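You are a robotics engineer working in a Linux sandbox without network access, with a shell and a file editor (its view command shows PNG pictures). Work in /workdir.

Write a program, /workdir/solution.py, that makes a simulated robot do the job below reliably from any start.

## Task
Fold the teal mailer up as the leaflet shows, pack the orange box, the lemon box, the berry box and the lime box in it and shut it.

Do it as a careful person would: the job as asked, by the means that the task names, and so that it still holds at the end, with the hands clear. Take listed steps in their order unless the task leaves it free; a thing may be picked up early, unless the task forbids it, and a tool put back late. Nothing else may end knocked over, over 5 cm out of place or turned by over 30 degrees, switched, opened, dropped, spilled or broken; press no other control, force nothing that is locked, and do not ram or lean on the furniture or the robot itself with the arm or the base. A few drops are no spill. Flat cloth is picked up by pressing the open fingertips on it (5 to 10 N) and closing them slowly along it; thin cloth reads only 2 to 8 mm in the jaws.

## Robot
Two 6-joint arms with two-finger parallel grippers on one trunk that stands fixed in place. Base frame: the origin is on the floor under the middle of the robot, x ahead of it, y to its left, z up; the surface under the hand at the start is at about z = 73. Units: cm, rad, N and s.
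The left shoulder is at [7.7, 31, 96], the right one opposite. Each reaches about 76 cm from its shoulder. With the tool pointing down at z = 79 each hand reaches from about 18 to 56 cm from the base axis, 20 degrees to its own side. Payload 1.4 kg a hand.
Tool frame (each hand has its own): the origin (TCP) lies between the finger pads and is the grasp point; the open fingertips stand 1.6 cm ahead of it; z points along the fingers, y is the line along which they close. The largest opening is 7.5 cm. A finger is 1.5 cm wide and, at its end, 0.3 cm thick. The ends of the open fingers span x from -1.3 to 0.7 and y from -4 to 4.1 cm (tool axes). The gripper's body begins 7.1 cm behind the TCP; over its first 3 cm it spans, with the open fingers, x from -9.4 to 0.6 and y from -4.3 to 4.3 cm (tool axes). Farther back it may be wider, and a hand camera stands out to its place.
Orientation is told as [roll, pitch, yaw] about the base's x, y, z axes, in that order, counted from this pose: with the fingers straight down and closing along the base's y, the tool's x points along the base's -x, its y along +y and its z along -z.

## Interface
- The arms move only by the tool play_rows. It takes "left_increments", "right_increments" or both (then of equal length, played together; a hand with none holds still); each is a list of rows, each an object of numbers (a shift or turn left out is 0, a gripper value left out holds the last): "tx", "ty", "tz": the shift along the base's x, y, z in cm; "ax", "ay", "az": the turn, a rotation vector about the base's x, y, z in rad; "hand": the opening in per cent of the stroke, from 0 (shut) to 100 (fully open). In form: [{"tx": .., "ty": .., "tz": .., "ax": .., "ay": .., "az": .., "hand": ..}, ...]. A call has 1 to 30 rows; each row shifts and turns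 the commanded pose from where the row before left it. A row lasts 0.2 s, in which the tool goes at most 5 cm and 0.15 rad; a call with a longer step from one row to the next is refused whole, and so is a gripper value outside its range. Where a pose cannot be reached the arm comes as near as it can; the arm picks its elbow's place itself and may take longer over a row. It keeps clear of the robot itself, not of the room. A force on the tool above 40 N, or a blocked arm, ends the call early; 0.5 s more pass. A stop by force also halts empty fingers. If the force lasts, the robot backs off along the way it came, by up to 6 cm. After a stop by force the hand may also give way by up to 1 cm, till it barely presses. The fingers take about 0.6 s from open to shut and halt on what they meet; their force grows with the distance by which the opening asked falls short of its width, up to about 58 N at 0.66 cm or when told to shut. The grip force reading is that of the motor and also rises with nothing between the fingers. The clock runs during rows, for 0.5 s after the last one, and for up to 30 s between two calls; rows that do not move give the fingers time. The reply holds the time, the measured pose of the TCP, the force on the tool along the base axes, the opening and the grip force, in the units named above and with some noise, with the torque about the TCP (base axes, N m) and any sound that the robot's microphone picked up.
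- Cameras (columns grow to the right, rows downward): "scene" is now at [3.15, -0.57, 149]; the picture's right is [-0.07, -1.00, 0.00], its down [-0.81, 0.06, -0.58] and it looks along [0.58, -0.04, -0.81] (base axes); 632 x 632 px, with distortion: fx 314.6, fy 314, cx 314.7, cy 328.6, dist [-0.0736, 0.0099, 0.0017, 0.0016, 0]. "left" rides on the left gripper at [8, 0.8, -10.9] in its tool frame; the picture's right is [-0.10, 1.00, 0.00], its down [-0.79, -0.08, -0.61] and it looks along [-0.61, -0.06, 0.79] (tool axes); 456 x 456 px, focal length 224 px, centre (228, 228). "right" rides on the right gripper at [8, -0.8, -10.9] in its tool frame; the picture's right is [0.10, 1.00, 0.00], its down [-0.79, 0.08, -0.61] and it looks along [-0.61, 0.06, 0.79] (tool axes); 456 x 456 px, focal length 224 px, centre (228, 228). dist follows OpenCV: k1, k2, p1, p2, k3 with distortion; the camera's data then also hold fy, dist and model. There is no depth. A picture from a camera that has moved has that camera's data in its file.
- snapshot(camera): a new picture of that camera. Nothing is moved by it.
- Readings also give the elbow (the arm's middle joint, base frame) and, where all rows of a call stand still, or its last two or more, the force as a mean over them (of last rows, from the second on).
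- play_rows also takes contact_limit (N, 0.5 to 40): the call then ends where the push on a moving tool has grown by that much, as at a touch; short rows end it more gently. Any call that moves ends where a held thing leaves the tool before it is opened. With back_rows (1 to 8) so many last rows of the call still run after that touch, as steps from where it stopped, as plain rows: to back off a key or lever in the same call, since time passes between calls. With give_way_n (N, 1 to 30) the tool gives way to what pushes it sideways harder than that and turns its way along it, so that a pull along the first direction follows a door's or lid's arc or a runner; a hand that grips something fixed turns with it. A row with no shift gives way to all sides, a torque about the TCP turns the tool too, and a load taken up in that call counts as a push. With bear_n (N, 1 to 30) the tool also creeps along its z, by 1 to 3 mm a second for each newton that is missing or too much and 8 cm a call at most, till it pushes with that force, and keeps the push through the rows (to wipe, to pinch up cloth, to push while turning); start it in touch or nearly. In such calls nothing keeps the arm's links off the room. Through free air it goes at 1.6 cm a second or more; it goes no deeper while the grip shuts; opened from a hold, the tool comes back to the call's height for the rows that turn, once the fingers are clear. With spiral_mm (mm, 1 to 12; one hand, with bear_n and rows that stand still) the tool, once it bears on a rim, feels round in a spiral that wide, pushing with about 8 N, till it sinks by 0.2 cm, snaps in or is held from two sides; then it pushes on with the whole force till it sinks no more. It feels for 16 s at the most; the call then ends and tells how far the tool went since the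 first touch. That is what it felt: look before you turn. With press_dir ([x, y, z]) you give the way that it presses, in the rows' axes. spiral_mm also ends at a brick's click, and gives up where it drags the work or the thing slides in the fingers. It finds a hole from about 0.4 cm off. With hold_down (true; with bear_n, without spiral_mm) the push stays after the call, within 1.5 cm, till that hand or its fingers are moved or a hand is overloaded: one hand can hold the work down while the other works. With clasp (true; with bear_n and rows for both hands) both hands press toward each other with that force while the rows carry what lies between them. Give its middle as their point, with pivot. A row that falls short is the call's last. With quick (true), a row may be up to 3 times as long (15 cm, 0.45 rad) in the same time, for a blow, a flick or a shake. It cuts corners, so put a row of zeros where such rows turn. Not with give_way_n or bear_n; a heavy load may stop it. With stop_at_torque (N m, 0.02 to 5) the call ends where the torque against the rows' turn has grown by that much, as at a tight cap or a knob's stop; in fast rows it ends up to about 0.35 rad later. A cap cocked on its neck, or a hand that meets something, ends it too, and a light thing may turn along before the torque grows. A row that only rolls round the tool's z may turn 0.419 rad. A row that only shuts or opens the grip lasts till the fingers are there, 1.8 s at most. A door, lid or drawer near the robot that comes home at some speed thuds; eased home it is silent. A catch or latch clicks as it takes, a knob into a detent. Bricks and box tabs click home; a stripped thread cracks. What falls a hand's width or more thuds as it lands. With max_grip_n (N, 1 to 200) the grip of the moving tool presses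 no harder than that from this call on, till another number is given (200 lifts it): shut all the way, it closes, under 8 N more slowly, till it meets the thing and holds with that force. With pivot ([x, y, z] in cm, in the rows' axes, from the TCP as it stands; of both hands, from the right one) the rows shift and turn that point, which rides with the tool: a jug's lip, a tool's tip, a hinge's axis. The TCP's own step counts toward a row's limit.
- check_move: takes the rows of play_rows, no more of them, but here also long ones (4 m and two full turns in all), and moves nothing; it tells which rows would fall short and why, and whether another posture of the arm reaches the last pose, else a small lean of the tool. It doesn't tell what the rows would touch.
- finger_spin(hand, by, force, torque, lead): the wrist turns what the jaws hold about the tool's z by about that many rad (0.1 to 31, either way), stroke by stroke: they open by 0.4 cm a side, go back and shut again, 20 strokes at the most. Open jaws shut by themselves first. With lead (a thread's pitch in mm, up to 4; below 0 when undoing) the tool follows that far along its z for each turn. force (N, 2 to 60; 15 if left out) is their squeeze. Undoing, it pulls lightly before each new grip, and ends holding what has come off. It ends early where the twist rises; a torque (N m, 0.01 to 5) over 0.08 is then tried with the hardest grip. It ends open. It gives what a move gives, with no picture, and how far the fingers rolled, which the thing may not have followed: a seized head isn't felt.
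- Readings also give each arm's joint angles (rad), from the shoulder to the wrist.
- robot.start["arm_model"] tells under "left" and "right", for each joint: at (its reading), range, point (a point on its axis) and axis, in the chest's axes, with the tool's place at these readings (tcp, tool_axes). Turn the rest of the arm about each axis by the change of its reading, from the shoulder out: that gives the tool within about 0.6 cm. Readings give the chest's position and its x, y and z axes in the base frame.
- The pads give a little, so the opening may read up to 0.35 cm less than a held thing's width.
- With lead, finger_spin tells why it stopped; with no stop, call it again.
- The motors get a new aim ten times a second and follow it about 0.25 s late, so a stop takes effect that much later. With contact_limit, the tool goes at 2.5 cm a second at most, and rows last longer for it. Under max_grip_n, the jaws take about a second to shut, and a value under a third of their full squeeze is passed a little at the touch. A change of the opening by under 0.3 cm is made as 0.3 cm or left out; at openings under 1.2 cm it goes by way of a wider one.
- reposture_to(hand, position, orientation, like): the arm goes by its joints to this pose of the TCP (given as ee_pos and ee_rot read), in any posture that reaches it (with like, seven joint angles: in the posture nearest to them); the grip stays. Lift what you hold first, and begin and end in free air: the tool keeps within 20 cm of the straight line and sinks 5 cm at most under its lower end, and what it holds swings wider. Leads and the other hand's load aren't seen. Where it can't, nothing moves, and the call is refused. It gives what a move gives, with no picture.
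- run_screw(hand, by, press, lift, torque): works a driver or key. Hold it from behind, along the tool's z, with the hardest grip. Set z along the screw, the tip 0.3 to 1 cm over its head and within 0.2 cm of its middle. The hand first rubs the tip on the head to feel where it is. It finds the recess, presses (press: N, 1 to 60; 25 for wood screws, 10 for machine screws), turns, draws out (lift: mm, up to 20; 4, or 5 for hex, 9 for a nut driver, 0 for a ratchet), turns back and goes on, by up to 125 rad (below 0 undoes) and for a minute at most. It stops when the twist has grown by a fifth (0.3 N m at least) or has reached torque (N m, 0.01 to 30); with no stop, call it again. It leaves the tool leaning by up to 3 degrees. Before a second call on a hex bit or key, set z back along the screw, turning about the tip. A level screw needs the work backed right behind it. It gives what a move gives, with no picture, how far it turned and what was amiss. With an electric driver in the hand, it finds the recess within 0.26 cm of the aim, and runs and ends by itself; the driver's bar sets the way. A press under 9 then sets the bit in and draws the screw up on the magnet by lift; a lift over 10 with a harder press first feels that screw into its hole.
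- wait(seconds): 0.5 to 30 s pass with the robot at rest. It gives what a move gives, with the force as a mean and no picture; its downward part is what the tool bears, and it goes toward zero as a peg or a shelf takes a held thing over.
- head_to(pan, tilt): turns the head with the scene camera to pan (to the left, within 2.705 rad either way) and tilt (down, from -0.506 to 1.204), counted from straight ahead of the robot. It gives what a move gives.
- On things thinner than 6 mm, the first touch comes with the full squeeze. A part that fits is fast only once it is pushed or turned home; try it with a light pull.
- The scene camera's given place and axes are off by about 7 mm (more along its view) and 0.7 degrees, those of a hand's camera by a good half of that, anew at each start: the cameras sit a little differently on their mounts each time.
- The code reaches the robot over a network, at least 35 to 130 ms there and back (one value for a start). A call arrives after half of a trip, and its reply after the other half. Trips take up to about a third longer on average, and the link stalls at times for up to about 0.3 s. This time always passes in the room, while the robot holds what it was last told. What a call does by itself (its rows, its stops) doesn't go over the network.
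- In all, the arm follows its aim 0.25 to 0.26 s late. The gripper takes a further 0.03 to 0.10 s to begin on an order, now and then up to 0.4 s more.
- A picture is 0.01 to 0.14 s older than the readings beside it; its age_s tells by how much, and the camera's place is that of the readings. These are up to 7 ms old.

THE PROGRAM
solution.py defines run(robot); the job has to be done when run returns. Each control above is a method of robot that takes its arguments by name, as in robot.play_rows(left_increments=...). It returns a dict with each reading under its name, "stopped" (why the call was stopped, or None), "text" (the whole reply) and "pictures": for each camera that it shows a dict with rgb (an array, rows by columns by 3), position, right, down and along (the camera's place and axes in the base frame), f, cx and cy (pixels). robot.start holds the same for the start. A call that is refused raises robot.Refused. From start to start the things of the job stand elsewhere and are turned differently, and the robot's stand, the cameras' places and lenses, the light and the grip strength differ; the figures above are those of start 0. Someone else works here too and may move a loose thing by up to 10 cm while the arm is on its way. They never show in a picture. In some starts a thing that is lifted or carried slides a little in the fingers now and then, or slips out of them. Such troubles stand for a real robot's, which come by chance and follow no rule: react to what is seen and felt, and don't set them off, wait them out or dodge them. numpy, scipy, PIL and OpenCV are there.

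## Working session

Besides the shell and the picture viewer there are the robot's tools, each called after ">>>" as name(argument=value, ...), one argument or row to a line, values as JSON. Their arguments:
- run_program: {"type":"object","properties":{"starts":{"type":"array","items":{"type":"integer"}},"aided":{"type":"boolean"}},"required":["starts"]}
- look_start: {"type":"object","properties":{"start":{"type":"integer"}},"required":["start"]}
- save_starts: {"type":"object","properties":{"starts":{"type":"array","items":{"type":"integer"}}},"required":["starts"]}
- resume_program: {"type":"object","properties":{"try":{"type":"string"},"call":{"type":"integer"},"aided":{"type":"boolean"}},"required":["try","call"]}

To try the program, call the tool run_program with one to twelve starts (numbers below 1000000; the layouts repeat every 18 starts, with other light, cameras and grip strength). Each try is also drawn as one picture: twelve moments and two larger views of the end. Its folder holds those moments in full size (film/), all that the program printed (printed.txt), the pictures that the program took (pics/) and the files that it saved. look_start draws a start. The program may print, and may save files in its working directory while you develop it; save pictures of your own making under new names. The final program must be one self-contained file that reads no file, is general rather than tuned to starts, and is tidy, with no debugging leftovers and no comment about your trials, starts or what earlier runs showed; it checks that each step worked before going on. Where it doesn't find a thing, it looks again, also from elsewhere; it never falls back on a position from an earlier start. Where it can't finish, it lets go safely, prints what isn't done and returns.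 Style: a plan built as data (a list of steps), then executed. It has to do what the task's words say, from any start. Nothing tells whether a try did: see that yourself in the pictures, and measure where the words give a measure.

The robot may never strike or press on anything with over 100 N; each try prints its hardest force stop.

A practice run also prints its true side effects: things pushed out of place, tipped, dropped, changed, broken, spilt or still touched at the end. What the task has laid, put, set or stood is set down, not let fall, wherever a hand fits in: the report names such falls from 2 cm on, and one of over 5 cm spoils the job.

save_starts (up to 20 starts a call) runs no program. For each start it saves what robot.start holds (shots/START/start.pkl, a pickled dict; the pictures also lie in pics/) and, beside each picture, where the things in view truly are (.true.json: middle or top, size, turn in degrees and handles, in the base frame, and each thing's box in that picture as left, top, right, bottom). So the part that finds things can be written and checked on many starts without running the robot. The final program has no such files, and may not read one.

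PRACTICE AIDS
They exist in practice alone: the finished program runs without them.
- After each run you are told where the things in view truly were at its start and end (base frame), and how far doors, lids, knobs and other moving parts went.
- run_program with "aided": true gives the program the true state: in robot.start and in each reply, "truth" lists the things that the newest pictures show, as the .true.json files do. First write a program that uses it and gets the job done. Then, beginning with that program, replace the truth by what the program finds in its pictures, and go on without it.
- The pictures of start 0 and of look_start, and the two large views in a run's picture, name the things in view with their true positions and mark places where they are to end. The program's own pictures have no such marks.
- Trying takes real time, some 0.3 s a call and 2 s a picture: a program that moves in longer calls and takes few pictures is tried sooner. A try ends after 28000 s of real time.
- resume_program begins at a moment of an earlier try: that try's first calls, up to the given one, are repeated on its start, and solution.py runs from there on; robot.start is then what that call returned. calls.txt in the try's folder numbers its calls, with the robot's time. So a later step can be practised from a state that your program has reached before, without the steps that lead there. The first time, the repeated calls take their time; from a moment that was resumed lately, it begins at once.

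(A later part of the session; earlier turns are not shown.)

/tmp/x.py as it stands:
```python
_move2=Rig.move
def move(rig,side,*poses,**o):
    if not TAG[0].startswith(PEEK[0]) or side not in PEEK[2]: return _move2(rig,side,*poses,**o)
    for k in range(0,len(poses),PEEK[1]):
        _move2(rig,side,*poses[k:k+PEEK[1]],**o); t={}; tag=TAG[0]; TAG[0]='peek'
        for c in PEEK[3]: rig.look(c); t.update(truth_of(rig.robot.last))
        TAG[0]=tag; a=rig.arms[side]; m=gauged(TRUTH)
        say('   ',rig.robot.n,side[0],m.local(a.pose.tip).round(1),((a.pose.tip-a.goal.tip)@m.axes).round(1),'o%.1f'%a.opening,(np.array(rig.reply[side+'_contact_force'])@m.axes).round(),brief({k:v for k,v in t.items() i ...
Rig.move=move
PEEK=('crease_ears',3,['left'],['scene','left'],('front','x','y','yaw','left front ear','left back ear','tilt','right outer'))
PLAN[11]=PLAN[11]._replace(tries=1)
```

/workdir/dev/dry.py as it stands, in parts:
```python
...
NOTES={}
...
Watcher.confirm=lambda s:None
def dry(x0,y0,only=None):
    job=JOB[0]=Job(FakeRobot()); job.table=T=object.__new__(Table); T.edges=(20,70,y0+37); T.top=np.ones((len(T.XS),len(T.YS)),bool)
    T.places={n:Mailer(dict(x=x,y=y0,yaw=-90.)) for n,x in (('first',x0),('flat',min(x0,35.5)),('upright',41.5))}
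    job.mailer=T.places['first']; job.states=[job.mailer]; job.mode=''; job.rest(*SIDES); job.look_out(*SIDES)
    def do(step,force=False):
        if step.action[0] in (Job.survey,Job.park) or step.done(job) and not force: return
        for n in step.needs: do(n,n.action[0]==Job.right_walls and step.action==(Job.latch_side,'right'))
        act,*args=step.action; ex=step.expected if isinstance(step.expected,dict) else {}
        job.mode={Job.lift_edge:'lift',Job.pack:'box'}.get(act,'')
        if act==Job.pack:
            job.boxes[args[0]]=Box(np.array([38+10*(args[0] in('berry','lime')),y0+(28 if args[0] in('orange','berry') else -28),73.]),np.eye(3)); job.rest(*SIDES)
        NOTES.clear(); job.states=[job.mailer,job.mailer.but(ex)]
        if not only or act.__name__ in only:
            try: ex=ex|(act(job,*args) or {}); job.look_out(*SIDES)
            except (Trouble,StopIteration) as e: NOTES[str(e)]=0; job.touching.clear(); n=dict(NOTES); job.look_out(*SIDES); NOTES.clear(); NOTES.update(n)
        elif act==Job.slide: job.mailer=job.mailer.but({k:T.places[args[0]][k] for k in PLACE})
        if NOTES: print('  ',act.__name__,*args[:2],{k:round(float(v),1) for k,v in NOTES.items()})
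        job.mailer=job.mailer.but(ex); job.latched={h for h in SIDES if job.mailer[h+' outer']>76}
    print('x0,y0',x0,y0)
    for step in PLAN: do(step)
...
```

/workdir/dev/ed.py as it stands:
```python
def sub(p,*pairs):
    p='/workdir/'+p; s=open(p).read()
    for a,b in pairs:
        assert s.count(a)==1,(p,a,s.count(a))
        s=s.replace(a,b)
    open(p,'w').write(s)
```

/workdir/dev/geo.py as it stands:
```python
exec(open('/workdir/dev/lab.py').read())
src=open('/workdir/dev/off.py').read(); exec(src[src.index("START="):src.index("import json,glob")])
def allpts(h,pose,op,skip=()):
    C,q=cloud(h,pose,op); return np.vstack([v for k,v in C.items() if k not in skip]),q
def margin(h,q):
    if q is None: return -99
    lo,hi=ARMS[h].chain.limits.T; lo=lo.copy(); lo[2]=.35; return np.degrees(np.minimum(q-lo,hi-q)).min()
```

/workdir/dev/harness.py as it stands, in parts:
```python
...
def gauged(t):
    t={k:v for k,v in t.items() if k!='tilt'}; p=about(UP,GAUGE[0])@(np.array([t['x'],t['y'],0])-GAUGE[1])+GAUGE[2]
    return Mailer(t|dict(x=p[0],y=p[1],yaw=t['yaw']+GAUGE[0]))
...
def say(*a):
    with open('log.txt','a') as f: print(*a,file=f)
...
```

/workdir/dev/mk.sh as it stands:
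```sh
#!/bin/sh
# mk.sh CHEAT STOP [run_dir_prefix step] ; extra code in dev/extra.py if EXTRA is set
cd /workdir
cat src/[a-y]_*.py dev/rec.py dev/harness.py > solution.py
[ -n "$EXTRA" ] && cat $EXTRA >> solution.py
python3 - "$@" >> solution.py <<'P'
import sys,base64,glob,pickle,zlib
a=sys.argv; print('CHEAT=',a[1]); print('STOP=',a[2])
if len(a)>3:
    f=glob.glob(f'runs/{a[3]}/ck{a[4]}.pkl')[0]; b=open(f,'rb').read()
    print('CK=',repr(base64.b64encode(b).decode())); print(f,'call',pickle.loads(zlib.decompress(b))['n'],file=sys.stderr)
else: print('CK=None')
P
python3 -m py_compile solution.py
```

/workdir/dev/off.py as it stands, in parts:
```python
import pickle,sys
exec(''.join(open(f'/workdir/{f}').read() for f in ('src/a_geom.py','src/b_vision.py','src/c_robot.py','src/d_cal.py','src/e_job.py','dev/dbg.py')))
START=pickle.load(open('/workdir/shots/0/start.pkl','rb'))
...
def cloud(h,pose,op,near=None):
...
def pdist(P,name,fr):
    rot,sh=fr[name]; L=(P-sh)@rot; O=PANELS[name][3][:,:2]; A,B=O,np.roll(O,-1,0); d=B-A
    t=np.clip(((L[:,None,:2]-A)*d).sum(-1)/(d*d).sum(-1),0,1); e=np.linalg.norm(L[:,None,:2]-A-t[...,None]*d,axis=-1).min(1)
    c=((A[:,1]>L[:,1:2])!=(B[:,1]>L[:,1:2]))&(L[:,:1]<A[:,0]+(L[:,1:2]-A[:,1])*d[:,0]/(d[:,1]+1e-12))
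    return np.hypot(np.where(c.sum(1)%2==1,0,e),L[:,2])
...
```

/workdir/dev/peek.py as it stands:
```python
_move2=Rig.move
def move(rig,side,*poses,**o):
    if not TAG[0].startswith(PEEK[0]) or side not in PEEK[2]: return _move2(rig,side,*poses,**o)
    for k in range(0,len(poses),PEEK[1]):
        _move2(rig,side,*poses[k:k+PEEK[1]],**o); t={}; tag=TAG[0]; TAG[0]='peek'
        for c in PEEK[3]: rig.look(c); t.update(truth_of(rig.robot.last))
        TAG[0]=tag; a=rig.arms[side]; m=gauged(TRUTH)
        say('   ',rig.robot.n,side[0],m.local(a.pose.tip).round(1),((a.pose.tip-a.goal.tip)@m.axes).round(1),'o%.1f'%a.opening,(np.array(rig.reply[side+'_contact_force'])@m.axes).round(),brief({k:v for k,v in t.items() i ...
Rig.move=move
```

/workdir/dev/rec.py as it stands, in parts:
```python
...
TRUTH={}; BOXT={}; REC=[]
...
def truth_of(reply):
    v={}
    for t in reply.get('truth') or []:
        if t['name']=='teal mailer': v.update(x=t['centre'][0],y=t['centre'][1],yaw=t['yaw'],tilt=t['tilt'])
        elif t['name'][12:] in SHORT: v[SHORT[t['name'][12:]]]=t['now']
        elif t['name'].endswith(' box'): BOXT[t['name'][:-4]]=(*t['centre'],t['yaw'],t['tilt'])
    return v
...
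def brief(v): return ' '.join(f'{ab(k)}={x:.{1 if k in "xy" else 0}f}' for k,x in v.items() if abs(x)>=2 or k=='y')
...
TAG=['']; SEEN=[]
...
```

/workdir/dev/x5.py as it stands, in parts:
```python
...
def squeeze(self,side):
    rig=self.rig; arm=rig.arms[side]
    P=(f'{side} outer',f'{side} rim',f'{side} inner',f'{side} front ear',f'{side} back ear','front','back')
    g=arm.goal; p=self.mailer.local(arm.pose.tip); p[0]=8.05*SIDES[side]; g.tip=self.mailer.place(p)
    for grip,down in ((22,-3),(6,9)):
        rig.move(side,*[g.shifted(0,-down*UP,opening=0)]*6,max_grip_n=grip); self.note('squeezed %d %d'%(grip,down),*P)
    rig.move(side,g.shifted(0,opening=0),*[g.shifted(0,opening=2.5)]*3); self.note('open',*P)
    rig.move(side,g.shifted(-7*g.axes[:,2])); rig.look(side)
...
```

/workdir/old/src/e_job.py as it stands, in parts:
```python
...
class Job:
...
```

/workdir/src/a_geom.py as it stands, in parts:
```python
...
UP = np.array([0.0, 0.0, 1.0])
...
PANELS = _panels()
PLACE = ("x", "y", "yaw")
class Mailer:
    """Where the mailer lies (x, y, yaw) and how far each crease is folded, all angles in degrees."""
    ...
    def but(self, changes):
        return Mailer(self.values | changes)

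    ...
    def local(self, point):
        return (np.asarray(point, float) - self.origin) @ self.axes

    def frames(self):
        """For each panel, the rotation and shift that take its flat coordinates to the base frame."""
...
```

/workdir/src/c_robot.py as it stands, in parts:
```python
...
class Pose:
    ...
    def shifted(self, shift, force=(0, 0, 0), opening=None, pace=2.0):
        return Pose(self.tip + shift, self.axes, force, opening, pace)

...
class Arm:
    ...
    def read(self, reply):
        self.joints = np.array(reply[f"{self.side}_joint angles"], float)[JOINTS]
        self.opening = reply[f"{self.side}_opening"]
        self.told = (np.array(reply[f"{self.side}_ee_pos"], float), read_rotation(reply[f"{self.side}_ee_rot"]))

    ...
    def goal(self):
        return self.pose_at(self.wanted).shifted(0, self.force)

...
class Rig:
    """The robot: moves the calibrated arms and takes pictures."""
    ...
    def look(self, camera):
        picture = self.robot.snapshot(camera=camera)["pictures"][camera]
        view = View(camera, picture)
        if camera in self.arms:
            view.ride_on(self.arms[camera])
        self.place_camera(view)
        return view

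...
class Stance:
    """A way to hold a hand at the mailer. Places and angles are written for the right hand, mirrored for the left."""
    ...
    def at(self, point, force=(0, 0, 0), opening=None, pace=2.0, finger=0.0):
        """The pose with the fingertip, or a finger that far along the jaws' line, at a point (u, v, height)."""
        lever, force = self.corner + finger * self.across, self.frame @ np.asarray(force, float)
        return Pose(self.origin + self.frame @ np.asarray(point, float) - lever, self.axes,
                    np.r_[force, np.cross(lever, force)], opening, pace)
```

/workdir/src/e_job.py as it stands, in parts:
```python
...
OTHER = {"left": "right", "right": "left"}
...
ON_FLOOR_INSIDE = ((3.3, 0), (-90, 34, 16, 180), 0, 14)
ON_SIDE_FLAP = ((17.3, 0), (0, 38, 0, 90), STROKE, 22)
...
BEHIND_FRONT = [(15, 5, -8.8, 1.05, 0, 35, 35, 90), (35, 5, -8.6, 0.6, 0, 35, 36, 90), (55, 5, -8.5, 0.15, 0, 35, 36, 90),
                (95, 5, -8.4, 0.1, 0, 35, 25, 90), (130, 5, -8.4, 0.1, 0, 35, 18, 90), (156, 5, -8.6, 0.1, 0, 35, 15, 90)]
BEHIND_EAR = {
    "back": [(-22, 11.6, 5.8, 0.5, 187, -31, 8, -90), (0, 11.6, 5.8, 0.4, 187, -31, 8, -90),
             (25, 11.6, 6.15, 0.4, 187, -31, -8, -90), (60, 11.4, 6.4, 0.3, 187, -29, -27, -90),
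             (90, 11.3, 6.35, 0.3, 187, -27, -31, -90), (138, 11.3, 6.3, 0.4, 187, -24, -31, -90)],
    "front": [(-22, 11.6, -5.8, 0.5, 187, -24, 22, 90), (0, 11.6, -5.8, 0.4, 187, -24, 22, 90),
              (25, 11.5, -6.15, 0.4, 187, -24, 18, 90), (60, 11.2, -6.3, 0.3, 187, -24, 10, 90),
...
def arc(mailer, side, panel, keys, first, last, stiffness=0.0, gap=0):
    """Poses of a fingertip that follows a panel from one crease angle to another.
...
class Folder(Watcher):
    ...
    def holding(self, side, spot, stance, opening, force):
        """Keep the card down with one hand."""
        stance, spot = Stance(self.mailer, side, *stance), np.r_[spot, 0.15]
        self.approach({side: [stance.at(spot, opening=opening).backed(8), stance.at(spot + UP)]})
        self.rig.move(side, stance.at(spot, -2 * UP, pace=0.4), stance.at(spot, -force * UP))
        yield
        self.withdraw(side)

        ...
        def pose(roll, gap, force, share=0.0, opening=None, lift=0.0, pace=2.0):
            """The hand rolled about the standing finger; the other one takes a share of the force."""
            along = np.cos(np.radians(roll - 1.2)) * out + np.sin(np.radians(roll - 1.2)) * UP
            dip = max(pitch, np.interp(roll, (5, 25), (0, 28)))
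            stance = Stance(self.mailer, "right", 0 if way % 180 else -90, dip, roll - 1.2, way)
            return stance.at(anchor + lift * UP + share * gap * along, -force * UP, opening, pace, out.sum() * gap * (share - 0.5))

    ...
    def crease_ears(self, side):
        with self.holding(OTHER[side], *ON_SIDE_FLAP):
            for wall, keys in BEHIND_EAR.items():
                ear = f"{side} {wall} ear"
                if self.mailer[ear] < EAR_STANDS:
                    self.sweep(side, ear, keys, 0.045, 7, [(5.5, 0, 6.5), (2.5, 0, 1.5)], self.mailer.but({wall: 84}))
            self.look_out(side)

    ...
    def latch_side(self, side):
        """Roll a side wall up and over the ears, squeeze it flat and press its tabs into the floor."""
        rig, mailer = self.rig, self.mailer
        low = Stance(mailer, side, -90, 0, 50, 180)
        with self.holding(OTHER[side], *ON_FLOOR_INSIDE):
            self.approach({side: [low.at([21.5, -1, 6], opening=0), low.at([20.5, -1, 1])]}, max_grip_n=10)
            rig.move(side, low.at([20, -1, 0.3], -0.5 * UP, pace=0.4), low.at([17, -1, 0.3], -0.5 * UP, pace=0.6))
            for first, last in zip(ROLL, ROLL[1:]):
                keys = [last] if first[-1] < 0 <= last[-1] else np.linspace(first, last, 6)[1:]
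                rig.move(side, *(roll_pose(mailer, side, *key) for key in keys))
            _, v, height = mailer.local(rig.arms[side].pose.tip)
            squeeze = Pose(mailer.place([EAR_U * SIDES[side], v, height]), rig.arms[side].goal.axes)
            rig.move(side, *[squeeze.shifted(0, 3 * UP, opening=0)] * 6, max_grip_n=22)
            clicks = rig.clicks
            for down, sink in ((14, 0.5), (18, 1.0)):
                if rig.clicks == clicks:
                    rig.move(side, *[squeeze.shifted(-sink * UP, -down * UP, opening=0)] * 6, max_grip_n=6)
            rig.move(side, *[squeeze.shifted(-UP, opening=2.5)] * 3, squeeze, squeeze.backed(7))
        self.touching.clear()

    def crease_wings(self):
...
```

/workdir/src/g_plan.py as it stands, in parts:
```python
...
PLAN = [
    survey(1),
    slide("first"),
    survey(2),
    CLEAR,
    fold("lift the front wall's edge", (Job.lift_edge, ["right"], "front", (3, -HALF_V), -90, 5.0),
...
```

```bash
cd /workdir; tail -n +51 dev/dry.py; sed -n '/^START=/,/^import json/p' dev/off.py | head -60
```

```text
            try: ex=ex|(act(job,*args) or {}); job.look_out(*SIDES)
            except (Trouble,StopIteration) as e: NOTES[str(e)]=0; job.touching.clear(); n=dict(NOTES); job.look_out(*SIDES); NOTES.clear(); NOTES.update(n)
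        elif act==Job.slide: job.mailer=job.mailer.but({k:T.places[args[0]][k] for k in PLACE})
        if NOTES: print('  ',act.__name__,*args[:2],{k:round(float(v),1) for k,v in NOTES.items()})
        job.mailer=job.mailer.but(ex); job.latched={h for h in SIDES if job.mailer[h+' outer']>76}
    print('x0,y0',x0,y0)
    for step in PLAN: do(step)
fit_lying=lambda v,m,n,b,r:(b,1); colour_maps=lambda v:None
if __name__=='__main__':
    for a in sys.argv[1].split():
        dry(*map(float,a.split(',')),only=sys.argv[2:])
START=pickle.load(open('/workdir/shots/0/start.pkl','rb'))
ARMS={h:Arm(START,h) for h in SIDES}
from scipy.spatial import cKDTree
def _box(x0,x1,y0,y1,s0,s1,h=0.6):
    g=lambda a,b:np.linspace(a,b,max(2,int((b-a)/h)+1))
    P=np.stack(np.meshgrid(g(x0,x1),g(y0,y1),g(s0,s1),indexing='ij'),-1)
    k=np.zeros(P.shape[:3],bool); k[[0,-1]]=k[:,[0,-1]]=k[:,:,[0,-1]]=True
    return P[k]
def _finger():
    P=[]
    for s in np.arange(0,8.71,0.3):
        w=np.interp(s,[0,5.1,6.2,6.9],[1.1,4.6,6.6,9.9]); t=np.interp(s,[0,2,3.5,5,7,8.7],[.25,.55,1.0,1.7,2.7,2.9])
        for x in np.linspace(0.55-w,0.55,int(w/.35)+2): P+=[(x,0,s),(x,t,s)]
        for y in np.arange(.3,t,.35): P+=[(.55,y,s),(.55-w,y,s)]
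    return np.array(P)
FING=_finger()
_a=np.linspace(0,2*np.pi,20,endpoint=False)
PARTS={'body':_box(-9.4,.6,-4.5,4.5,8.7,11.5),'motor':np.array([(-4.4+3*np.cos(a),3*np.sin(a),s) for a in _a for s in np.arange(11.5,19,1)]),
 'cam':np.vstack([_box(6.5,9.8,-2,2,11,14.2),_box(-1,7,-.4,.4,12.3,13)])}
_sph=unit(np.random.default_rng(0).normal(size=(80,3)))
def cloud(h,pose,op,near=None):
    f=lambda P:pose.tip+(P*[1,1,-1])@pose.axes.T
    C={k:f(v) for k,v in PARTS.items()}
    F=np.vstack([FING+[0,op/2,0],FING*[1,-1,1]-[0,op/2,0]])
    C['tip']=f(F[F[:,2]<1.6]); C['fing']=f(F[F[:,2]>=1.6])
    q=ARMS[h].solve(pose,near,margin=0.0)
    if q is not None:
        p=ARMS[h].chain.links(q)[2]
        C['wrist']=np.vstack([c+3.8*_sph for c in (p[3],p[4],p[5],(p[3]+p[4])/2,(p[4]+p[5])/2)])
        C['arm']=np.vstack([p[k]+t*(p[k+1]-p[k])+3.5*_sph[:40] for k in (1,2) for t in np.linspace(0,1,8)])
    return C,q
def pdist(P,name,fr):
    rot,sh=fr[name]; L=(P-sh)@rot; O=PANELS[name][3][:,:2]; A,B=O,np.roll(O,-1,0); d=B-A
    t=np.clip(((L[:,None,:2]-A)*d).sum(-1)/(d*d).sum(-1),0,1); e=np.linalg.norm(L[:,None,:2]-A-t[...,None]*d,axis=-1).min(1)
    c=((A[:,1]>L[:,1:2])!=(B[:,1]>L[:,1:2]))&(L[:,:1]<A[:,0]+(L[:,1:2]-A[:,1])*d[:,0]/(d[:,1]+1e-12))
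    return np.hypot(np.where(c.sum(1)%2==1,0,e),L[:,2])
def check(m,hands,tag='',lim=0.6,quiet=False):
    "hands: side -> (pose, opening)"
    fr=m.frames(); out=[]; Cs={}
    for h,(pose,op) in hands.items():
        C,q=cloud(h,pose,op); Cs[h]=C
        if q is None: out.append(f'{h[0]}:UNREACH')
        else:
            lo,hi=ARMS[h].chain.limits.T; lo=lo.copy(); lo[2]=.35; mg=np.degrees(np.minimum(q-lo,hi-q))
            if mg.min()<8: out.append(f'{h[0]}:j{mg.argmin()}={mg.min():.0f}')
        for k,P in C.items():
            z=P[:,2].min()-TABLE_Z
            if k not in('tip','fing') and z<2 or k=='fing' and z<0.3: out.append(f'{h[0]}.{k}-table {z:.1f}')
            if k in('wrist','motor','body','cam'):
                d=np.hypot(np.maximum(P[:,0]-16,0),np.maximum(np.abs(P[:,2]-89)-1.5,0)).min()
                if d<3: out.append(f'{h[0]}.{k}-plate {d:.1f}')
            if k=='tip': continue
            for n in PANELS:
                d=pdist(P,n,fr).min()
                if d<lim: out.append(f"{h[0]}.{k}-{''.join(w[0] for w in n.split()) if ' ' in n else n} {d:.1f}")
    if len(Cs)==2:
        d=cKDTree(np.vstack(list(Cs['left'].values()))).query(np.vstack(list(Cs['right'].values())))[0].min()
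        if d<4: out.append(f'HANDS {d:.1f}')
    if not quiet: print(tag,'; '.join(out) or 'ok')
    return Cs,out
```

```bash
cd /workdir; cat > /tmp/t.py <<'E'
exec(open('/workdir/dev/geo.py').read())
import itertools
for y0 in (0,):
  m=Mailer(dict(x=41.5,y=y0,yaw=-90.,front=82,back=78))
  m2=m.but({'left front ear':88,'left back ear':88,'left wing':22})
  W=[]
  for wall,keys in BEHIND_EAR.items():
    way=arc(m.but({wall:84}),'right',f'right {wall} ear',keys,-15,keys[-1][0])
    fr=Stance(m,'right').frame
    for p in way[::3]+[way[-1],way[0].shifted(fr@[5.5,0,6.5])]: W.append(allpts('right',p,0)[0][::3])
  T=cKDTree(np.vstack(W))
  res=[]
  for u,v,yaw,pitch,lean in itertools.product((3.3,4.2,5),(0,),(-90,-60,-30,0),(10,20,28,34),(0,8,16,22)):
    st=Stance(m,'left',yaw,pitch,lean,180); p=st.at([u,v,0.15]); C,q=cloud('left',p,0)
    if q is None or p.room<0: continue
    P=np.vstack(list(C.values())); gap=T.query(P[::2])[0].min()
    P2=np.vstack([c for k,c in C.items() if k!='tip']); fr=m2.frames(); d={n:pdist(P2,n,fr).min() for n in PANELS if n!='floor' and 'outer' not in n}
    n=min(d,key=d.get); res.append((min(gap-3,d[n]*1.5),u,v,yaw,pitch,lean,round(gap,1),n,round(d[n],1),round(margin('left',q))))
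  for r in sorted(res,reverse=True)[:8]: print(r[1:])
  print([r[1:] for r in res if r[1:6]==(3.3,0,-90,34,16)])
E
python3 /tmp/t.py
```

```text
(5, 0, -90, 28, 8, np.float64(3.9), 'left front ear', np.float64(0.4), 61)
(3.3, 0, -90, 28, 16, np.float64(3.6), 'left front ear', np.float64(0.7), 58)
(3.3, 0, -90, 34, 16, np.float64(3.5), 'left front ear', np.float64(0.6), 53)
(3.3, 0, -60, 28, 16, np.float64(3.5), 'left front ear', np.float64(0.4), 55)
(3.3, 0, -30, 28, 22, np.float64(3.3), 'left front ear', np.float64(0.4), 54)
(4.2, 0, -90, 28, 8, np.float64(3.3), 'left front ear', np.float64(0.9), 63)
(5, 0, -30, 20, 22, np.float64(3.6), 'left back ear', np.float64(0.2), 59)
(4.2, 0, -90, 28, 16, np.float64(4.3), 'left front ear', np.float64(0.1), 57)
[(3.3, 0, -90, 34, 16, np.float64(3.5), 'left front ear', np.float64(0.6), 53)]
```

```bash
cd /workdir; python3 - <<'E'
exec(open('dev/ed.py').read())
sub('src/e_job.py',('''        with self.holding(OTHER[side], *ON_SIDE_FLAP):
            for wall, keys in BEHIND_EAR.items():''','''        with self.holding(OTHER[side], *ON_FLOOR_INSIDE):
            for wall, keys in BEHIND_EAR.items():'''))
sub('dev/dry.py',("def dry(x0,y0,only=None):","def dry(x0,y0,dyaw=0,dx=0,only=None):"),("        if NOTES: print(","        if act==Job.slide: job.mailer=job.mailer.but({k:T.places[args[0]][k]+d for k,d in zip(PLACE,(dx,0,dyaw))})\n        if NOTES: print("),("print('x0,y0',x0,y0)","print('x0,y0',x0,y0,dyaw,dx)"))
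E
(cat dev/peek.py; echo "PEEK=('latch_side',3,['right'],['scene','right'],('front','back','x','y','yaw','right outer','right rim','right inner','tilt','right front ear','right back ear'))"; echo "PLAN[13]=PLAN[13]._replace(tries=1)") > /tmp/x.py; EXTRA=/tmp/x.py sh dev/mk.sh 0 14 097_start2 13; python3 dev/dry.py "35.5,-5,4,0 35.5,-5,-4,0 35.5,2,4 35.5,2,-4" 2>&1 | cut -c1-170
```

```text
x0,y0 35.5 -5.0 4.0 0.0
   crease_front {'r.body': -1.0, 'hands': 3.6}
   crease_ears right {'hands': 3.5}
   crease_ears left {'hands': 3.5}
   latch_side right {'hands': 3.7}
   latch_side left {'hands': 3.7}
   crease_tuck {'l.body': -0.0}
   tuck_in {'hands': 3.5}
x0,y0 35.5 -5.0 -4.0 0.0
   crease_front {'r.body': -1.0, 'hands': 3.6}
   crease_ears right {'hands': 3.5}
   crease_ears left {'hands': 3.5}
   latch_side right {'hands': 3.7}
   latch_side left {'hands': 3.7}
   crease_tuck {'l.body': -0.0}
   tuck_in {'hands': 3.5}
x0,y0 35.5 2.0 4.0 0
   raise_back {'r~right wing': 1.5}
   crease_front {'r.body': -1.0, 'hands': 3.6}
   crease_ears right {'hands': 3.5}
   crease_ears left {'hands': 3.5}
   latch_side right {'hands': 3.7}
   latch_side left {'hands': 3.7}
   crease_tuck {'l.body': -0.0}
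   tuck_in {'hands': 3.5}
x0,y0 35.5 2.0 -4.0 0
   raise_back {'r~right wing': 1.5}
   crease_front {'r.body': -1.0, 'hands': 3.6}
   crease_ears right {'hands': 3.5}
   crease_ears left {'hands': 3.5}
   latch_side right {'hands': 3.7}
   latch_side left {'hands': 3.7}
   crease_tuck {'l.body': -0.0}
   tuck_in {'hands': 3.5}runs/097_start2/ck13.pkl call 325
```

>>> resume_program(
  try="097_start2",
  call=325,
  aided=true,
)

```text
start 2: the program ran to its end; ended at 757 s after 133 calls; force stops 0; side effects: none; picture: runs/103_start2/film.png
truly, at the start (base frame, cm): teal mailer middle [41.1, 14.9, 73.1], turned -100.0 degrees; orange box middle [40.6, 33.1, 74.1], turned -78.0 degrees; teal mailer inside top [41.5, 14.9, 73.2], turned -100.0 degrees; lemon box middle [56.2, -17.9, 73.9], turned -141.0 degrees; berry box middle [54.1, 40.4, 73.9], turned -19.0 degrees; lime box middle [45.2, -16.0, 73.9], turned -7.0 degrees; teal mailer left front ear middle [35.7, 26.2, 73.1], turned to -0.0 degrees (shut 90.0, open 0.0); teal mailer left wall top middle [43.4, 28.3, 73.1], turned to -0.0 degrees (shut 90.0, open 0.0); teal mailer left inner wall middle [43.8, 30.9, 73.1], turned to 0.0 degrees (shut 90.0, open 0.0); teal mailer left outer wall middle [42.9, 25.6, 73.1], turned to -0.0 degrees (shut 90.0, open 0.0); teal mailer right front ear middle [32.3, 6.2, 73.1], turned to 0.0 degrees (shut 90.0, open 0.0); teal mailer right inner wall middle [38.4, -1.0, 73.1], turned to -0.0 degrees (shut 90.0, open 0.0); teal mailer right wall top middle [38.8, 1.6, 73.1], turned to -0.0 degrees (shut 90.0, open 0.0); teal mailer front wall middle [33.8, 16.2, 73.1], turned to 0.0 degrees (shut 90.0, open 0.0); teal mailer right outer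 wall middle [39.3, 4.3, 73.1], turned to 0.0 degrees (shut 90.0, open 0.0); teal mailer left back ear middle [49.9, 23.7, 73.1], turned to 0.0 degrees (shut 90.0, open 0.0)
truly, at the end (base frame, cm): teal mailer middle [41.5, 2.5, 73.1], turned -90.0 degrees; orange box middle [55.6, 30.1, 73.9], turned 0.0 degrees; teal mailer inside top [41.9, 2.5, 73.2], turned -90.0 degrees; lemon box middle [37.1, -25.7, 73.9], turned 180.0 degrees; berry box middle [54.1, 40.4, 73.9], turned -19.0 degrees; lime box middle [46.9, -25.6, 73.9], turned 0.0 degrees; flask cup middle [47.5, -55.0, 89.6], turned -90.0 degrees; cracked liner middle [49.5, -39.0, 81.7], turned 90.0 degrees; flask casing middle [47.5, -55.0, 80.5], turned -90.0 degrees; teal mailer left inner wall middle [41.6, 18.7, 73.1], turned to 0.5 degrees (shut 90.0, open 0.0); mill crank middle [49.0, 60.3, 76.1], turned -90.0 degrees; teal mailer left wall top middle [41.6, 16.0, 73.1], turned to 0.0 degrees (shut 90.0, open 0.0); teal mailer left lid wing middle [48.1, 11.7, 82.9], turned to 0.2 degrees (shut 90.0, open 0.0); teal mailer left front ear middle [38.3, 10.6, 75.8], turned to 89.5 degrees (shut 90.0, open 0.0); domed thumb nut middle [55.0, 57.0, 75.0], turned 90.0 degrees; ring burr middle [43.5, 68.5, 74.3], turned -120.0 degrees
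truly, parts that move: teal mailer left front ear turns from 90 (shut) to 0 (open) degrees: -0 at the start, -14.1 to 151.9 on the way, 89.5 at the end; teal mailer left wall top turns from 90 (shut) to 0 (open) degrees: -0 at the start, -0.6 to 1.1 on the way, 0 at the end; teal mailer left inner wall turns from 90 (shut) to 0 (open) degrees: 0 at the start, 0 to 1.6 on the way, 0.5 at the end; teal mailer left outer wall turns from 90 (shut) to 0 (open) degrees: -0 at the start, -2.7 to 0.1 on the way, 0 at the end; teal mailer right front ear turns from 90 (shut) to 0 (open) degrees: 0 at the start, -14.1 to 150.6 on the way, 88.2 at the end; teal mailer right inner wall turns from 90 (shut) to 0 (open) degrees: -0 at the start, -0 to 130.1 on the way, 74.1 at the end; teal mailer right wall top turns from 90 (shut) to 0 (open) degrees: -0 at the start, -0.5 to 55.4 on the way, 30.5 at the end; teal mailer front wall turns from 90 (shut) to 0 (open) degrees: 0 at the start, 0 to 144.5 on the way, 79.6 at the end
lift the right side's edge: a move was cut short: stopped in row 4 (right hand): the held thing left the tool; the commanded pose is now the measured one
FAILED 13 could not roll the right side over and latch it
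c 458 cpu 11 {'lift_edge right inner': 2}
```

```bash
cd /workdir; cat runs/103_start2/log.txt | cut -c1-150
```

```text
== 13 c326
[c326 t628] lift_edge right inner
  o7.49 z-0.39 a0  o6.58 z-0.45 a0  o6.54 z-0.59 a8  o6.46 z-0.39 a14     !! c338 a move was cut short: stopped in row 4 (right hand): the hel 
     -> front=80 back=85 lid=-2 lfe=90 lbe=88 lw=-3 rfe=90 rbe=84 rr=4 ri=4 rw=-4 x=42.2 y=2.5 yaw=-90 ERR rw-4
[c345 t654] lift_edge right inner
  o7.50 z-0.40 a5  o6.63 z-0.39 a6  o6.57 z-0.46 a14  o6.28 z-0.47 a22  o6.08 z-0.38 a34  o7.47 z0.25 a17     -> front=78 rr=9 ri=9 ERR rr+8 ri-8 rw-4
[c363 t684] latch_side right
    376 r [17.  -1.   0.2] [ 0.1  0.1 -0.1] o0.0 [ 2.  1. -1.] x=41.3 y=2.6 yaw=-90 ri=20 rr=2 front=78 back=82 rfe=89 rbe=83
    379 r [15.4 -1.1  2.4] [ 0.2 -0.  -0.1] o0.0 [ 1.  1. -2.] x=41.3 y=2.6 yaw=-90 ri=28 rr=7 front=78 ro=11 back=82 rfe=89 rbe=83
    382 r [14.8 -1.2  3.5] [ 0. -0.  0.] o0.0 [ 1.  3. -2.] x=41.4 y=2.6 yaw=-90 ri=27 rr=8 front=78 ro=19 back=82 rfe=89 rbe=83
    385 r [13.3 -0.9  5.9] [ 0.1 -0.   0.1] o0.0 [1. 2. 0.] x=41.4 y=2.6 yaw=-90 ri=26 rr=7 front=78 ro=39 back=82 rfe=89 rbe=83
    388 r [11.7 -0.7  7.1] [0. 0. 0.] o0.0 [ 2.  1. -1.] x=41.4 y=2.6 yaw=-90 ri=26 rr=7 front=78 ro=53 back=82 rfe=89 rbe=83
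    391 r [ 9.1 -0.5  8.1] [-0.   0.1  0.2] o0.0 [ 1.  3. -1.] x=41.4 y=2.6 yaw=-90 ri=26 rr=7 front=78 ro=73 back=81 rfe=89 rbe=86
    394 r [ 7.3 -0.5  8. ] [-0.   0.1  0.1] o0.0 [ 0.  3. -0.] x=41.4 y=2.6 yaw=-90 ri=26 rr=7 front=78 ro=86 rfe=89 back=81 rbe=89
    397 r [ 7.7 -0.7  6.5] [-0.2 -0.1  0.1] o3.5 [ 0. -0.  1.] x=41.4 y=2.6 yaw=-90 ri=27 rr=7 ro=90 rfe=90 front=78 rbe=90 back=81
    400 r [ 7.2 -0.6  5.8] [-0.  -0.   0.2] o4.8 [ 0.  0. -0.] x=41.4 y=2.6 yaw=-90 rr=14 ri=40 ro=92 rfe=95 front=78 rbe=97 back=81
    403 r [ 6.8 -0.7  5.1] [ 0.  -0.1  0.1] o5.5 [ 0.  0. -0.] x=41.4 y=2.6 yaw=-90 rr=19 ri=48 rfe=100 ro=92 rbe=104 front=78 back=81
    406 r [ 6.5 -0.4  5.1] [-0.   0.2  0.2] o4.6 [ 1.  0. -0.] x=41.4 y=2.6 yaw=-90 rr=21 ri=62 rfe=95 ro=91 rbe=96 front=78 back=81
    409 r [ 6.4 -0.5  5. ] [-0.   0.2  0.2] o4.3 [ 2. -2.  2.] x=41.4 y=2.6 yaw=-90 rr=21 ri=69 rfe=93 ro=91 rbe=94 front=78 back=81
    412 r [ 6.3 -0.5  4.3] [-0.2  0.2  0.2] o4.0 [ 2. -2.  2.] x=41.4 y=2.6 yaw=-90 ri=87 rr=21 rfe=90 ro=90 rbe=90 front=78 back=81
    415 r [ 6.5 -0.5  3.8] [-0.   0.2  0.2] o3.6 [ 2. -2.  2.] x=41.4 y=2.6 yaw=-90 ri=101 rr=20 ro=88 rfe=89 rbe=89 front=78 back=81
    418 r [ 6.8 -0.4  2.9] [0.1 0.2 0.2] o3.0 [ 2. -2.  2.] x=41.4 y=2.6 yaw=-90 ri=120 rr=18 ro=89 rfe=89 rbe=89 front=78 back=81
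    421 r [ 7.  -0.3  2.5] [-0.   0.3  0.3] o2.3 [ 1. -1.  4.] x=41.4 y=2.6 yaw=-90 ri=130 rr=18 ro=90 rfe=90 rbe=90 front=78 back=81
    424 r [ 7.3 -0.2  2.3] [0.1 0.5 0.3] o2.0 [-1.  1.  2.] x=41.4 y=2.6 yaw=-90 ri=129 ro=90 rr=25 rfe=90 rbe=90 front=78 back=80
    427 r [ 7.5 -0.3  2.1] [0.1 0.4 0.3] o1.7 [-2. -0.  3.] x=41.4 y=2.6 yaw=-90 ri=127 ro=90 rr=33 rfe=90 rbe=90 front=78 back=80
    430 r [ 7.9 -0.1  2.2] [0.  0.2 0.2] o0.6 [-1.  2. -4.] x=41.4 y=2.6 yaw=-90 ri=128 ro=90 rr=51 rfe=90 rbe=90 front=78 back=81
    433 r [ 7.9 -0.1  2.2] [0.  0.2 0.2] o0.6 [-2.  2. -6.] x=41.4 y=2.6 yaw=-90 ri=127 ro=90 rr=52 rfe=90 rbe=90 front=78 back=81
    436 r [ 8.1 -0.6  1.2] [ 0.2 -0.3 -0.3] o0.6 [ 0. -0. 14.] x=41.4 y=2.6 yaw=-90 ri=125 ro=90 rfe=90 rr=54 rbe=90 front=78 back=81
    439 r [ 8.1 -0.6  1.1] [ 0.2 -0.3 -0.5] o0.6 [-1.  0. 13.] x=41.4 y=2.6 yaw=-90 ri=125 ro=90 rfe=90 rr=55 rbe=90 front=79 back=81
    442 r [ 8.3 -1.  -0.2] [ 0.4 -0.7 -1.2] o0.6 [-2.  1. 15.] x=41.4 y=2.6 yaw=-90 ro=90 ri=124 rfe=90 rr=55 rbe=90 front=79 back=81
    445 r [ 8.3 -1.  -0.2] [ 0.4 -0.7 -1.2] o0.6 [-1.  1. 16.] x=41.4 y=2.6 yaw=-90 ro=90 ri=124 rfe=90 rr=55 rbe=90 front=79 back=81
    448 r [ 8.7 -0.6  0.3] [ 0.8 -0.3 -0.7] o2.5 [ 1. -1.  4.] x=41.4 y=2.6 yaw=-90 ro=90 ri=124 rfe=90 rr=55 rbe=90 front=80 back=81
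    451 r [ 7.7 -4.5  7.8] [-0.2  0.1  0.2] o2.5 [-2.  1. -1.] x=41.4 y=2.6 yaw=-90 front=80 ri=74 rfe=88 back=81 rr=30 ro=51 rbe=83
     -> front=80 back=83 lbe=86 lr=-1 li=-1 rbe=80 ro=52 rr=52 ri=54 ERR rr+22 ri-20
FAILED 13 could not roll the right side over and latch it
```

```bash
cd /workdir; python3 - <<'E'
exec(open('dev/ed.py').read())
sub('src/e_job.py',('''            rig.move(side, *[squeeze.shifted(0, 3 * UP, opening=0)] * 6, max_grip_n=22)
            clicks = rig.clicks
            for down, sink in ((14, 0.5), (18, 1.0)):
                if rig.clicks == clicks:
                    rig.move(side, *[squeeze.shifted(-sink * UP, -down * UP, opening=0)] * 6, max_grip_n=6)
''','''            clicks = rig.clicks
            for grip, down in ((7, 17), (11, 25), (14, 30)):
                if rig.clicks == clicks:
                    rig.move(side, *[squeeze.shifted(0.6 * UP, opening=1.6)] * 3)
                    rig.move(side, *[squeeze.shifted(0.6 * UP, opening=0)] * 7, max_grip_n=grip)
                    rig.move(side, squeeze.shifted(0, -down * UP, pace=0.15), *[squeeze.shifted(0, -down * UP)] * 4)
'''))
E
(cat dev/peek.py; echo "PEEK=('latch_side',9,['right'],['scene'],('front','back','right outer','right rim','right inner','tilt'))"; echo "PLAN[13]=PLAN[13]._replace(tries=1)") > /tmp/x.py; EXTRA=/tmp/x.py sh dev/mk.sh 0 14 097_start2 13
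```

```text
runs/097_start2/ck13.pkl call 325
```

>>> resume_program(
  try="097_start2",
  call=325,
  aided=true,
)

```text
start 2: the program ran to its end; ended at 720 s after 69 calls; force stops 0; side effects: none; picture: runs/104_start2/film.png
truly, at the start (base frame, cm): teal mailer middle [41.1, 14.9, 73.1], turned -100.0 degrees; orange box middle [40.6, 33.1, 74.1], turned -78.0 degrees; teal mailer inside top [41.5, 14.9, 73.2], turned -100.0 degrees; lemon box middle [56.2, -17.9, 73.9], turned -141.0 degrees; berry box middle [54.1, 40.4, 73.9], turned -19.0 degrees; lime box middle [45.2, -16.0, 73.9], turned -7.0 degrees; teal mailer left front ear middle [35.7, 26.2, 73.1], turned to -0.0 degrees (shut 90.0, open 0.0); teal mailer left wall top middle [43.4, 28.3, 73.1], turned to -0.0 degrees (shut 90.0, open 0.0); teal mailer left inner wall middle [43.8, 30.9, 73.1], turned to 0.0 degrees (shut 90.0, open 0.0); teal mailer left outer wall middle [42.9, 25.6, 73.1], turned to -0.0 degrees (shut 90.0, open 0.0); teal mailer right front ear middle [32.3, 6.2, 73.1], turned to 0.0 degrees (shut 90.0, open 0.0); teal mailer right inner wall middle [38.4, -1.0, 73.1], turned to -0.0 degrees (shut 90.0, open 0.0); teal mailer right wall top middle [38.8, 1.6, 73.1], turned to -0.0 degrees (shut 90.0, open 0.0); teal mailer front wall middle [33.8, 16.2, 73.1], turned to 0.0 degrees (shut 90.0, open 0.0); teal mailer right outer wall middle [39.3, 4.3, 73.1], turned to 0.0 degrees (shut 90.0, open 0.0); teal mailer left back ear middle [49.9, 23.7, 73.1], turned to 0.0 degrees (shut 90.0, open 0.0)
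truly, at the end (base frame, cm): teal mailer middle [40.8, 2.1, 73.1], turned -92.0 degrees; orange box middle [55.6, 30.1, 73.9], turned 0.0 degrees; teal mailer inside top [41.2, 2.0, 73.2], turned -92.0 degrees; lemon box middle [37.1, -25.7, 73.9], turned 180.0 degrees; berry box middle [54.1, 40.4, 73.9], turned -19.0 degrees; lime box middle [46.9, -25.6, 73.9], turned 0.0 degrees; flask cup middle [47.5, -55.0, 89.6], turned -90.0 degrees; cracked liner middle [49.5, -39.0, 81.7], turned 90.0 degrees; flask casing middle [47.5, -55.0, 80.5], turned -90.0 degrees; teal mailer left inner wall middle [41.3, 18.2, 73.2], turned to 0.5 degrees (shut 90.0, open 0.0); mill crank middle [49.0, 60.3, 76.1], turned -90.0 degrees; teal mailer left lid wing middle [46.4, 11.2, 83.0], turned to 0.2 degrees (shut 90.0, open 0.0); teal mailer left wall top middle [41.2, 15.6, 73.1], turned to 0.0 degrees (shut 90.0, open 0.0); teal mailer left front ear middle [38.1, 10.3, 75.5], turned to 87.5 degrees (shut 90.0, open 0.0); domed thumb nut middle [55.0, 57.0, 75.0], turned 90.0 degrees; ring burr middle [43.5, 68.5, 74.3], turned -120.0 degrees
truly, parts that move: teal mailer left front ear turns from 90 (shut) to 0 (open) degrees: -0 at the start, -0 to 89.8 on the way, 87.5 at the end; teal mailer left wall top turns from 90 (shut) to 0 (open) degrees: -0 at the start, -0 to -0 on the way, 0 at the end; teal mailer left inner wall turns from 90 (shut) to 0 (open) degrees: 0 at the start, 0 to 0.5 on the way, 0.5 at the end; teal mailer left outer wall turns from 90 (shut) to 0 (open) degrees: -0 at the start, -0 to 0.3 on the way, 0.3 at the end; teal mailer right front ear turns from 90 (shut) to 0 (open) degrees: 0 at the start, 0 to 104.1 on the way, 89.4 at the end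; teal mailer right inner wall turns from 90 (shut) to 0 (open) degrees: -0 at the start, -0 to 108.1 on the way, 84.4 at the end; teal mailer right wall top turns from 90 (shut) to 0 (open) degrees: -0 at the start, -0.4 to 96.7 on the way, 94.7 at the end; teal mailer front wall turns from 90 (shut) to 0 (open) degrees: 0 at the start, 0 to 87.7 on the way, 87.7 at the end
roll the right side over and latch it: a move was cut short: stopped in row 8 (right hand): the arm was blocked; the commanded pose is now the measured one
DONE 14
c 394 cpu 7 {}
```

```bash
cd /workdir; tail -n +15 runs/104_start2/log.txt | cut -c1-150
```

```text
    377 r [ 7.6 -0.1  3. ] [-0.4 -0.   0.1] o1.5 [-1. -1. -2.] rr=69 ri=92 ro=89 front=80 back=82
    379 r [ 7.9 -0.1  2.9] [-0.1 -0.1  0. ] o0.6 [-0.  0.  0.] rr=72 ri=108 ro=90 front=81 back=82
    381 r [ 8.2 -1.3  0.1] [ 0.2 -1.3 -2.2] o0.7 [-3.  3.  8.] ro=89 ri=93 rr=87 front=83 back=83
    383 r [7.9 0.2 3.2] [-0.1  0.2  0.3] o1.6 [-1. -0. -1.] rr=79 ri=100 ro=90 front=83 back=83
    385 r [7.9 0.2 3.2] [-0.1  0.2  0.4] o0.6 [-1.  1.  0.] rr=80 ri=100 ro=90 front=83 back=83
     STOP 386 stopped in row 8 (right hand): the arm was blocked; the comm ([39.78, -6.2, 74.63], [0.5, 0.7, 2.5], 0.62)
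     heard 386 click
     !! c386 a move was cut short: stopped in row 8 (right hand): the arm 
     -> front=86 back=89 tuck=2 lfe=85 lbe=86 rfe=86 rbe=82 ro=87 rr=87 ri=87 rw=1 yaw=-91 ERR rbe-8 rr-8
```

```bash
cd /workdir; python3 - <<'E'
exec(open('dev/ed.py').read())
sub('src/e_job.py',('((7, 17), (11, 25), (14, 30))','((7, 17), (9, 21), (9, 21))'),('(156, 5, -8.6, 0.1, 0, 35, 15, 90)','(159, 5, -8.6, 0.1, 0, 35, 15, 90)'))
E
(cat dev/peek.py; cat <<'E'
PEEK=('lower_lid',3,['right','left'],['scene'],('x','y','yaw','lid','left wing','right wing','tilt'))
PLAN[21]=PLAN[21]._replace(tries=1)
_mb=Rig.move_both
def mb(rig,paths,**o):
    if not TAG[0].startswith(PEEK[0]) or len(paths)<2: return _mb(rig,paths,**o)
    n=max(map(len,paths.values()))
    for k in range(0,n,2):
        _mb(rig,{h:p[k:k+2] for h,p in paths.items()},**o); t={}; tag=TAG[0]; TAG[0]='peek'
        for c in ('scene','left','right'): rig.look(c); t.update(truth_of(rig.robot.last))
        TAG[0]=tag; m=gauged(TRUTH)
        say('   ',rig.robot.n,*[f'{m.local(a.pose.tip).round(1)}{((a.pose.tip-a.goal.tip)@m.axes).round(1)} o{a.opening:.1f}' for a in rig.arms.values()],brief({k:v for k,v in t.items() if k in PEEK[4]}))
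Rig.move_both=mb
E
) > /tmp/x.py; cp /tmp/x.py dev/peek2.py; EXTRA=/tmp/x.py sh dev/mk.sh 0 22 097_start6 21
```

```text
runs/097_start6/ck21.pkl call 694
```

>>> resume_program(
  try="097_start6",
  call=694,
  aided=true,
)

```text
start 6: the program ran to its end; ended at 1266 s after 62 calls; force stops 1, the hardest at 40 N; side effects: none; picture: runs/105_start6/film.png
truly, at the start (base frame, cm): teal mailer middle [33.7, -12.1, 73.1], turned -125.0 degrees; orange box middle [38.4, 22.9, 73.9], turned 16.0 degrees; teal mailer inside top [34.0, -12.3, 73.2], turned -125.0 degrees; lemon box middle [35.7, -34.9, 73.9], turned 110.0 degrees; berry box middle [59.0, 20.3, 73.9], turned 101.0 degrees; lime box middle [51.1, -29.2, 74.1], turned 41.0 degrees; teal mailer right back ear middle [33.8, -24.6, 73.1], turned to 0.0 degrees (shut 90.0, open 0.0); teal mailer right outer wall middle [27.5, -21.0, 73.1], turned to 0.0 degrees (shut 90.0, open 0.0); teal mailer right wall top middle [25.9, -23.2, 73.1], turned to -0.0 degrees (shut 90.0, open 0.0); teal mailer right inner wall middle [24.4, -25.4, 73.1], turned to -0.0 degrees (shut 90.0, open 0.0); teal mailer back wall middle [39.7, -16.4, 73.1], turned to -0.0 degrees (shut 90.0, open 0.0); teal mailer right lid wing middle [40.5, -28.2, 73.1], turned to 0.0 degrees (shut 90.0, open 0.0); teal mailer left front ear middle [33.6, 0.3, 73.1], turned to -0.0 degrees (shut 90.0, open 0.0); teal mailer right front ear middle [21.9, -16.3, 73.1], turned to 0.0 degrees (shut 90.0, open 0.0); teal mailer lid middle [45.7, -20.5, 73.1], turned to -0.0 degrees (shut 90.0, open 0.0); teal mailer front wall middle [27.6, -7.9, 73.1], turned to 0.0 degrees (shut 90.0, open 0.0)
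truly, at the end (base frame, cm): teal mailer middle [43.1, -5.3, 73.1], turned -118.0 degrees; orange box middle [45.6, -0.6, 74.1], turned -27.0 degrees; teal mailer inside top [43.4, -5.4, 73.2], turned -118.0 degrees; lemon box middle [40.6, -10.1, 74.1], turned 151.0 degrees; berry box middle [44.3, -3.6, 74.1], turned 153.0 degrees; lime box middle [42.8, -6.9, 74.1], turned -28.0 degrees; cracked liner middle [39.5, -49.0, 81.7], turned 90.0 degrees; flask cup middle [37.5, -65.0, 89.6], turned -90.0 degrees; mill crank middle [39.0, 50.3, 76.1], turned -90.0 degrees; domed thumb nut middle [45.0, 47.0, 75.0], turned 90.0 degrees; ring burr middle [33.5, 58.5, 74.3], turned -120.0 degrees; flask casing middle [37.5, -65.0, 80.5], turned -90.0 degrees; parts board middle [45.0, 50.0, 74.1], turned -90.0 degrees; setting wheel middle [45.0, 53.3, 74.4], turned 90.0 degrees; mill spindle middle [51.0, 53.5, 80.0], turned 90.0 degrees; teal mailer right lid wing middle [41.0, -13.3, 82.4], turned to 68.8 degrees (shut 90.0, open 0.0)
truly, parts that move: teal mailer right back ear turns from 90 (shut) to 0 (open) degrees: 0 at the start, -6.4 to 145.7 on the way, 89.4 at the end; teal mailer right outer wall turns from 90 (shut) to 0 (open) degrees: 0 at the start, -0.2 to 91.4 on the way, 89.5 at the end; teal mailer right wall top turns from 90 (shut) to 0 (open) degrees: -0 at the start, -0.5 to 90.3 on the way, 87.2 at the end; teal mailer right inner wall turns from 90 (shut) to 0 (open) degrees: -0 at the start, -0 to 108.8 on the way, 92 at the end; teal mailer back wall turns from 90 (shut) to 0 (open) degrees: -0 at the start, -0.2 to 143 on the way, 90.6 at the end; teal mailer right lid wing turns from 90 (shut) to 0 (open) degrees: 0 at the start, -19.7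 to 117.9 on the way, 68.8 at the end; teal mailer left front ear turns from 90 (shut) to 0 (open) degrees: -0 at the start, -17.2 to 146.5 on the way, 89.4 at the end; teal mailer right front ear turns from 90 (shut) to 0 (open) degrees: 0 at the start, -17.2 to 151 on the way, 89.4 at the end
FAILED 21 could not lower the lid
c 756 cpu 5 {}
```

```bash
cd /workdir; cat runs/105_start6/log.txt | cut -c1-190
```

```text
== 21 c695
[c695 t1220] lower_lid
    699 [-14.1   6.2  13.5][ 0.1 -0.1 -0.2] o3.8 [14.3  6.2 13.6][ 0.  -0.1 -0.1] o4.0 x=42.5 y=-1.3 yaw=-89 lw=63 rw=62 lid=-11
    704 [-9.   6.3 12.6][ 0.2  0.1 -0.2] o3.8 [ 9.5  5.9 12.2][ 0.2 -0.4 -0.5] o4.0 x=42.5 y=-1.3 yaw=-89 rw=62 lw=63 lid=-11
    711 [-8.3  5.4 12.8][-0.1 -0.2  0. ] o3.3 [ 8.5  5.6 12.9][0.1 0.2 0.1] o3.4 x=42.5 y=-1.3 yaw=-89 rw=65 lw=69 lid=-11
    715 [-8.2  5.2 12.8][-0.4 -0.  -0. ] o3.3 [ 7.7  5.6 12.8][0.2 0.2 0. ] o3.4 x=42.5 y=-1.3 yaw=-90 rw=78 lw=73 lid=-11
    719 [-8.1  5.1 12.8][-0.6  0.2  0. ] o3.3 [ 6.5  5.7 13. ][0.3 0.3 0.2] o3.5 x=42.6 y=-1.6 yaw=-92 rw=102 lw=76 lid=-10
    723 [-8.1  3.3 12.3][-0.5  0.6  0.2] o3.0 [ 6.6  3.8 12.3][0.2 0.4 0.3] o3.1 x=42.6 y=-1.6 yaw=-92 rw=103 lw=75
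    727 [-8.   1.8 11.7][-0.5  0.8  0.7] o3.0 [ 6.5  2.3 11.6][0.2 0.7 0.6] o3.1 x=42.6 y=-1.7 yaw=-92 rw=104 lw=74 lid=15
    731 [-8.2  0.6 10.8][-0.6  1.2  1.2] o3.0 [ 6.4  1.2 10.8][0.1 1.  1.2] o3.0 x=42.8 y=-1.8 yaw=-93 rw=112 lw=74 lid=28
    735 [-8.1  0.7 10.4][-0.4  2.2  2.6] o3.0 [ 6.3  1.3 10.7][-0.   2.3  2.9] o3.0 x=43.3 y=-1.9 yaw=-92 rw=118 lw=75 lid=30
    737 l [-13.2  -0.9  17.7] [ 0.2 -0.   0.4] o3.5 [-0. -1. -1.] x=43.1 y=-1.7 yaw=-90 rw=117 lid=30 lw=74
    739 l [-3.8 -1.8 12.4] [ 1.4 -0.2  2.3] o0.0 [-0.  1.  7.] x=43.2 y=-1.7 yaw=-90 rw=116 lw=73 lid=30
    741 r [ 7.9  3.6 17.9] [-0.2  0.2  0.5] o3.4 [-1. -0. -3.] x=43.1 y=-5.3 yaw=-118 lw=64 rw=69 lid=14
    744 l [-6.3 -7.   7.6] [ 0.3 -0.6 -0.7] o0.0 [-1.  0.  2.] x=43.1 y=-5.3 yaw=-118 lw=64 rw=69 lid=14
    747 l [-7.6 -4.1 11.6] [0.1 0.1 0. ] o0.0 [ 1. -2. -0.] x=43.1 y=-5.3 yaw=-118 lw=64 rw=69 lid=14
     -> front=90 back=90 lid=17 tuck=63 lfe=90 lbe=90 lo=90 lr=90 li=90 lw=72 rfe=90 rbe=90 ro=90 rr=90 ri=90 rw=81 x=43.1 y=-5.2 yaw=-122 ERR lw+8 rw+12 x+0.5 yaw-3.6
FAILED 21 could not lower the lid
    756 [-33.4 -35.5  26.1][0.1 0.  0.1] o7.5 [38.7  3.1 26.3][-0.3  0.2  0.3] o7.4 x=43.1 y=-5.3 yaw=-118 rw=69
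```

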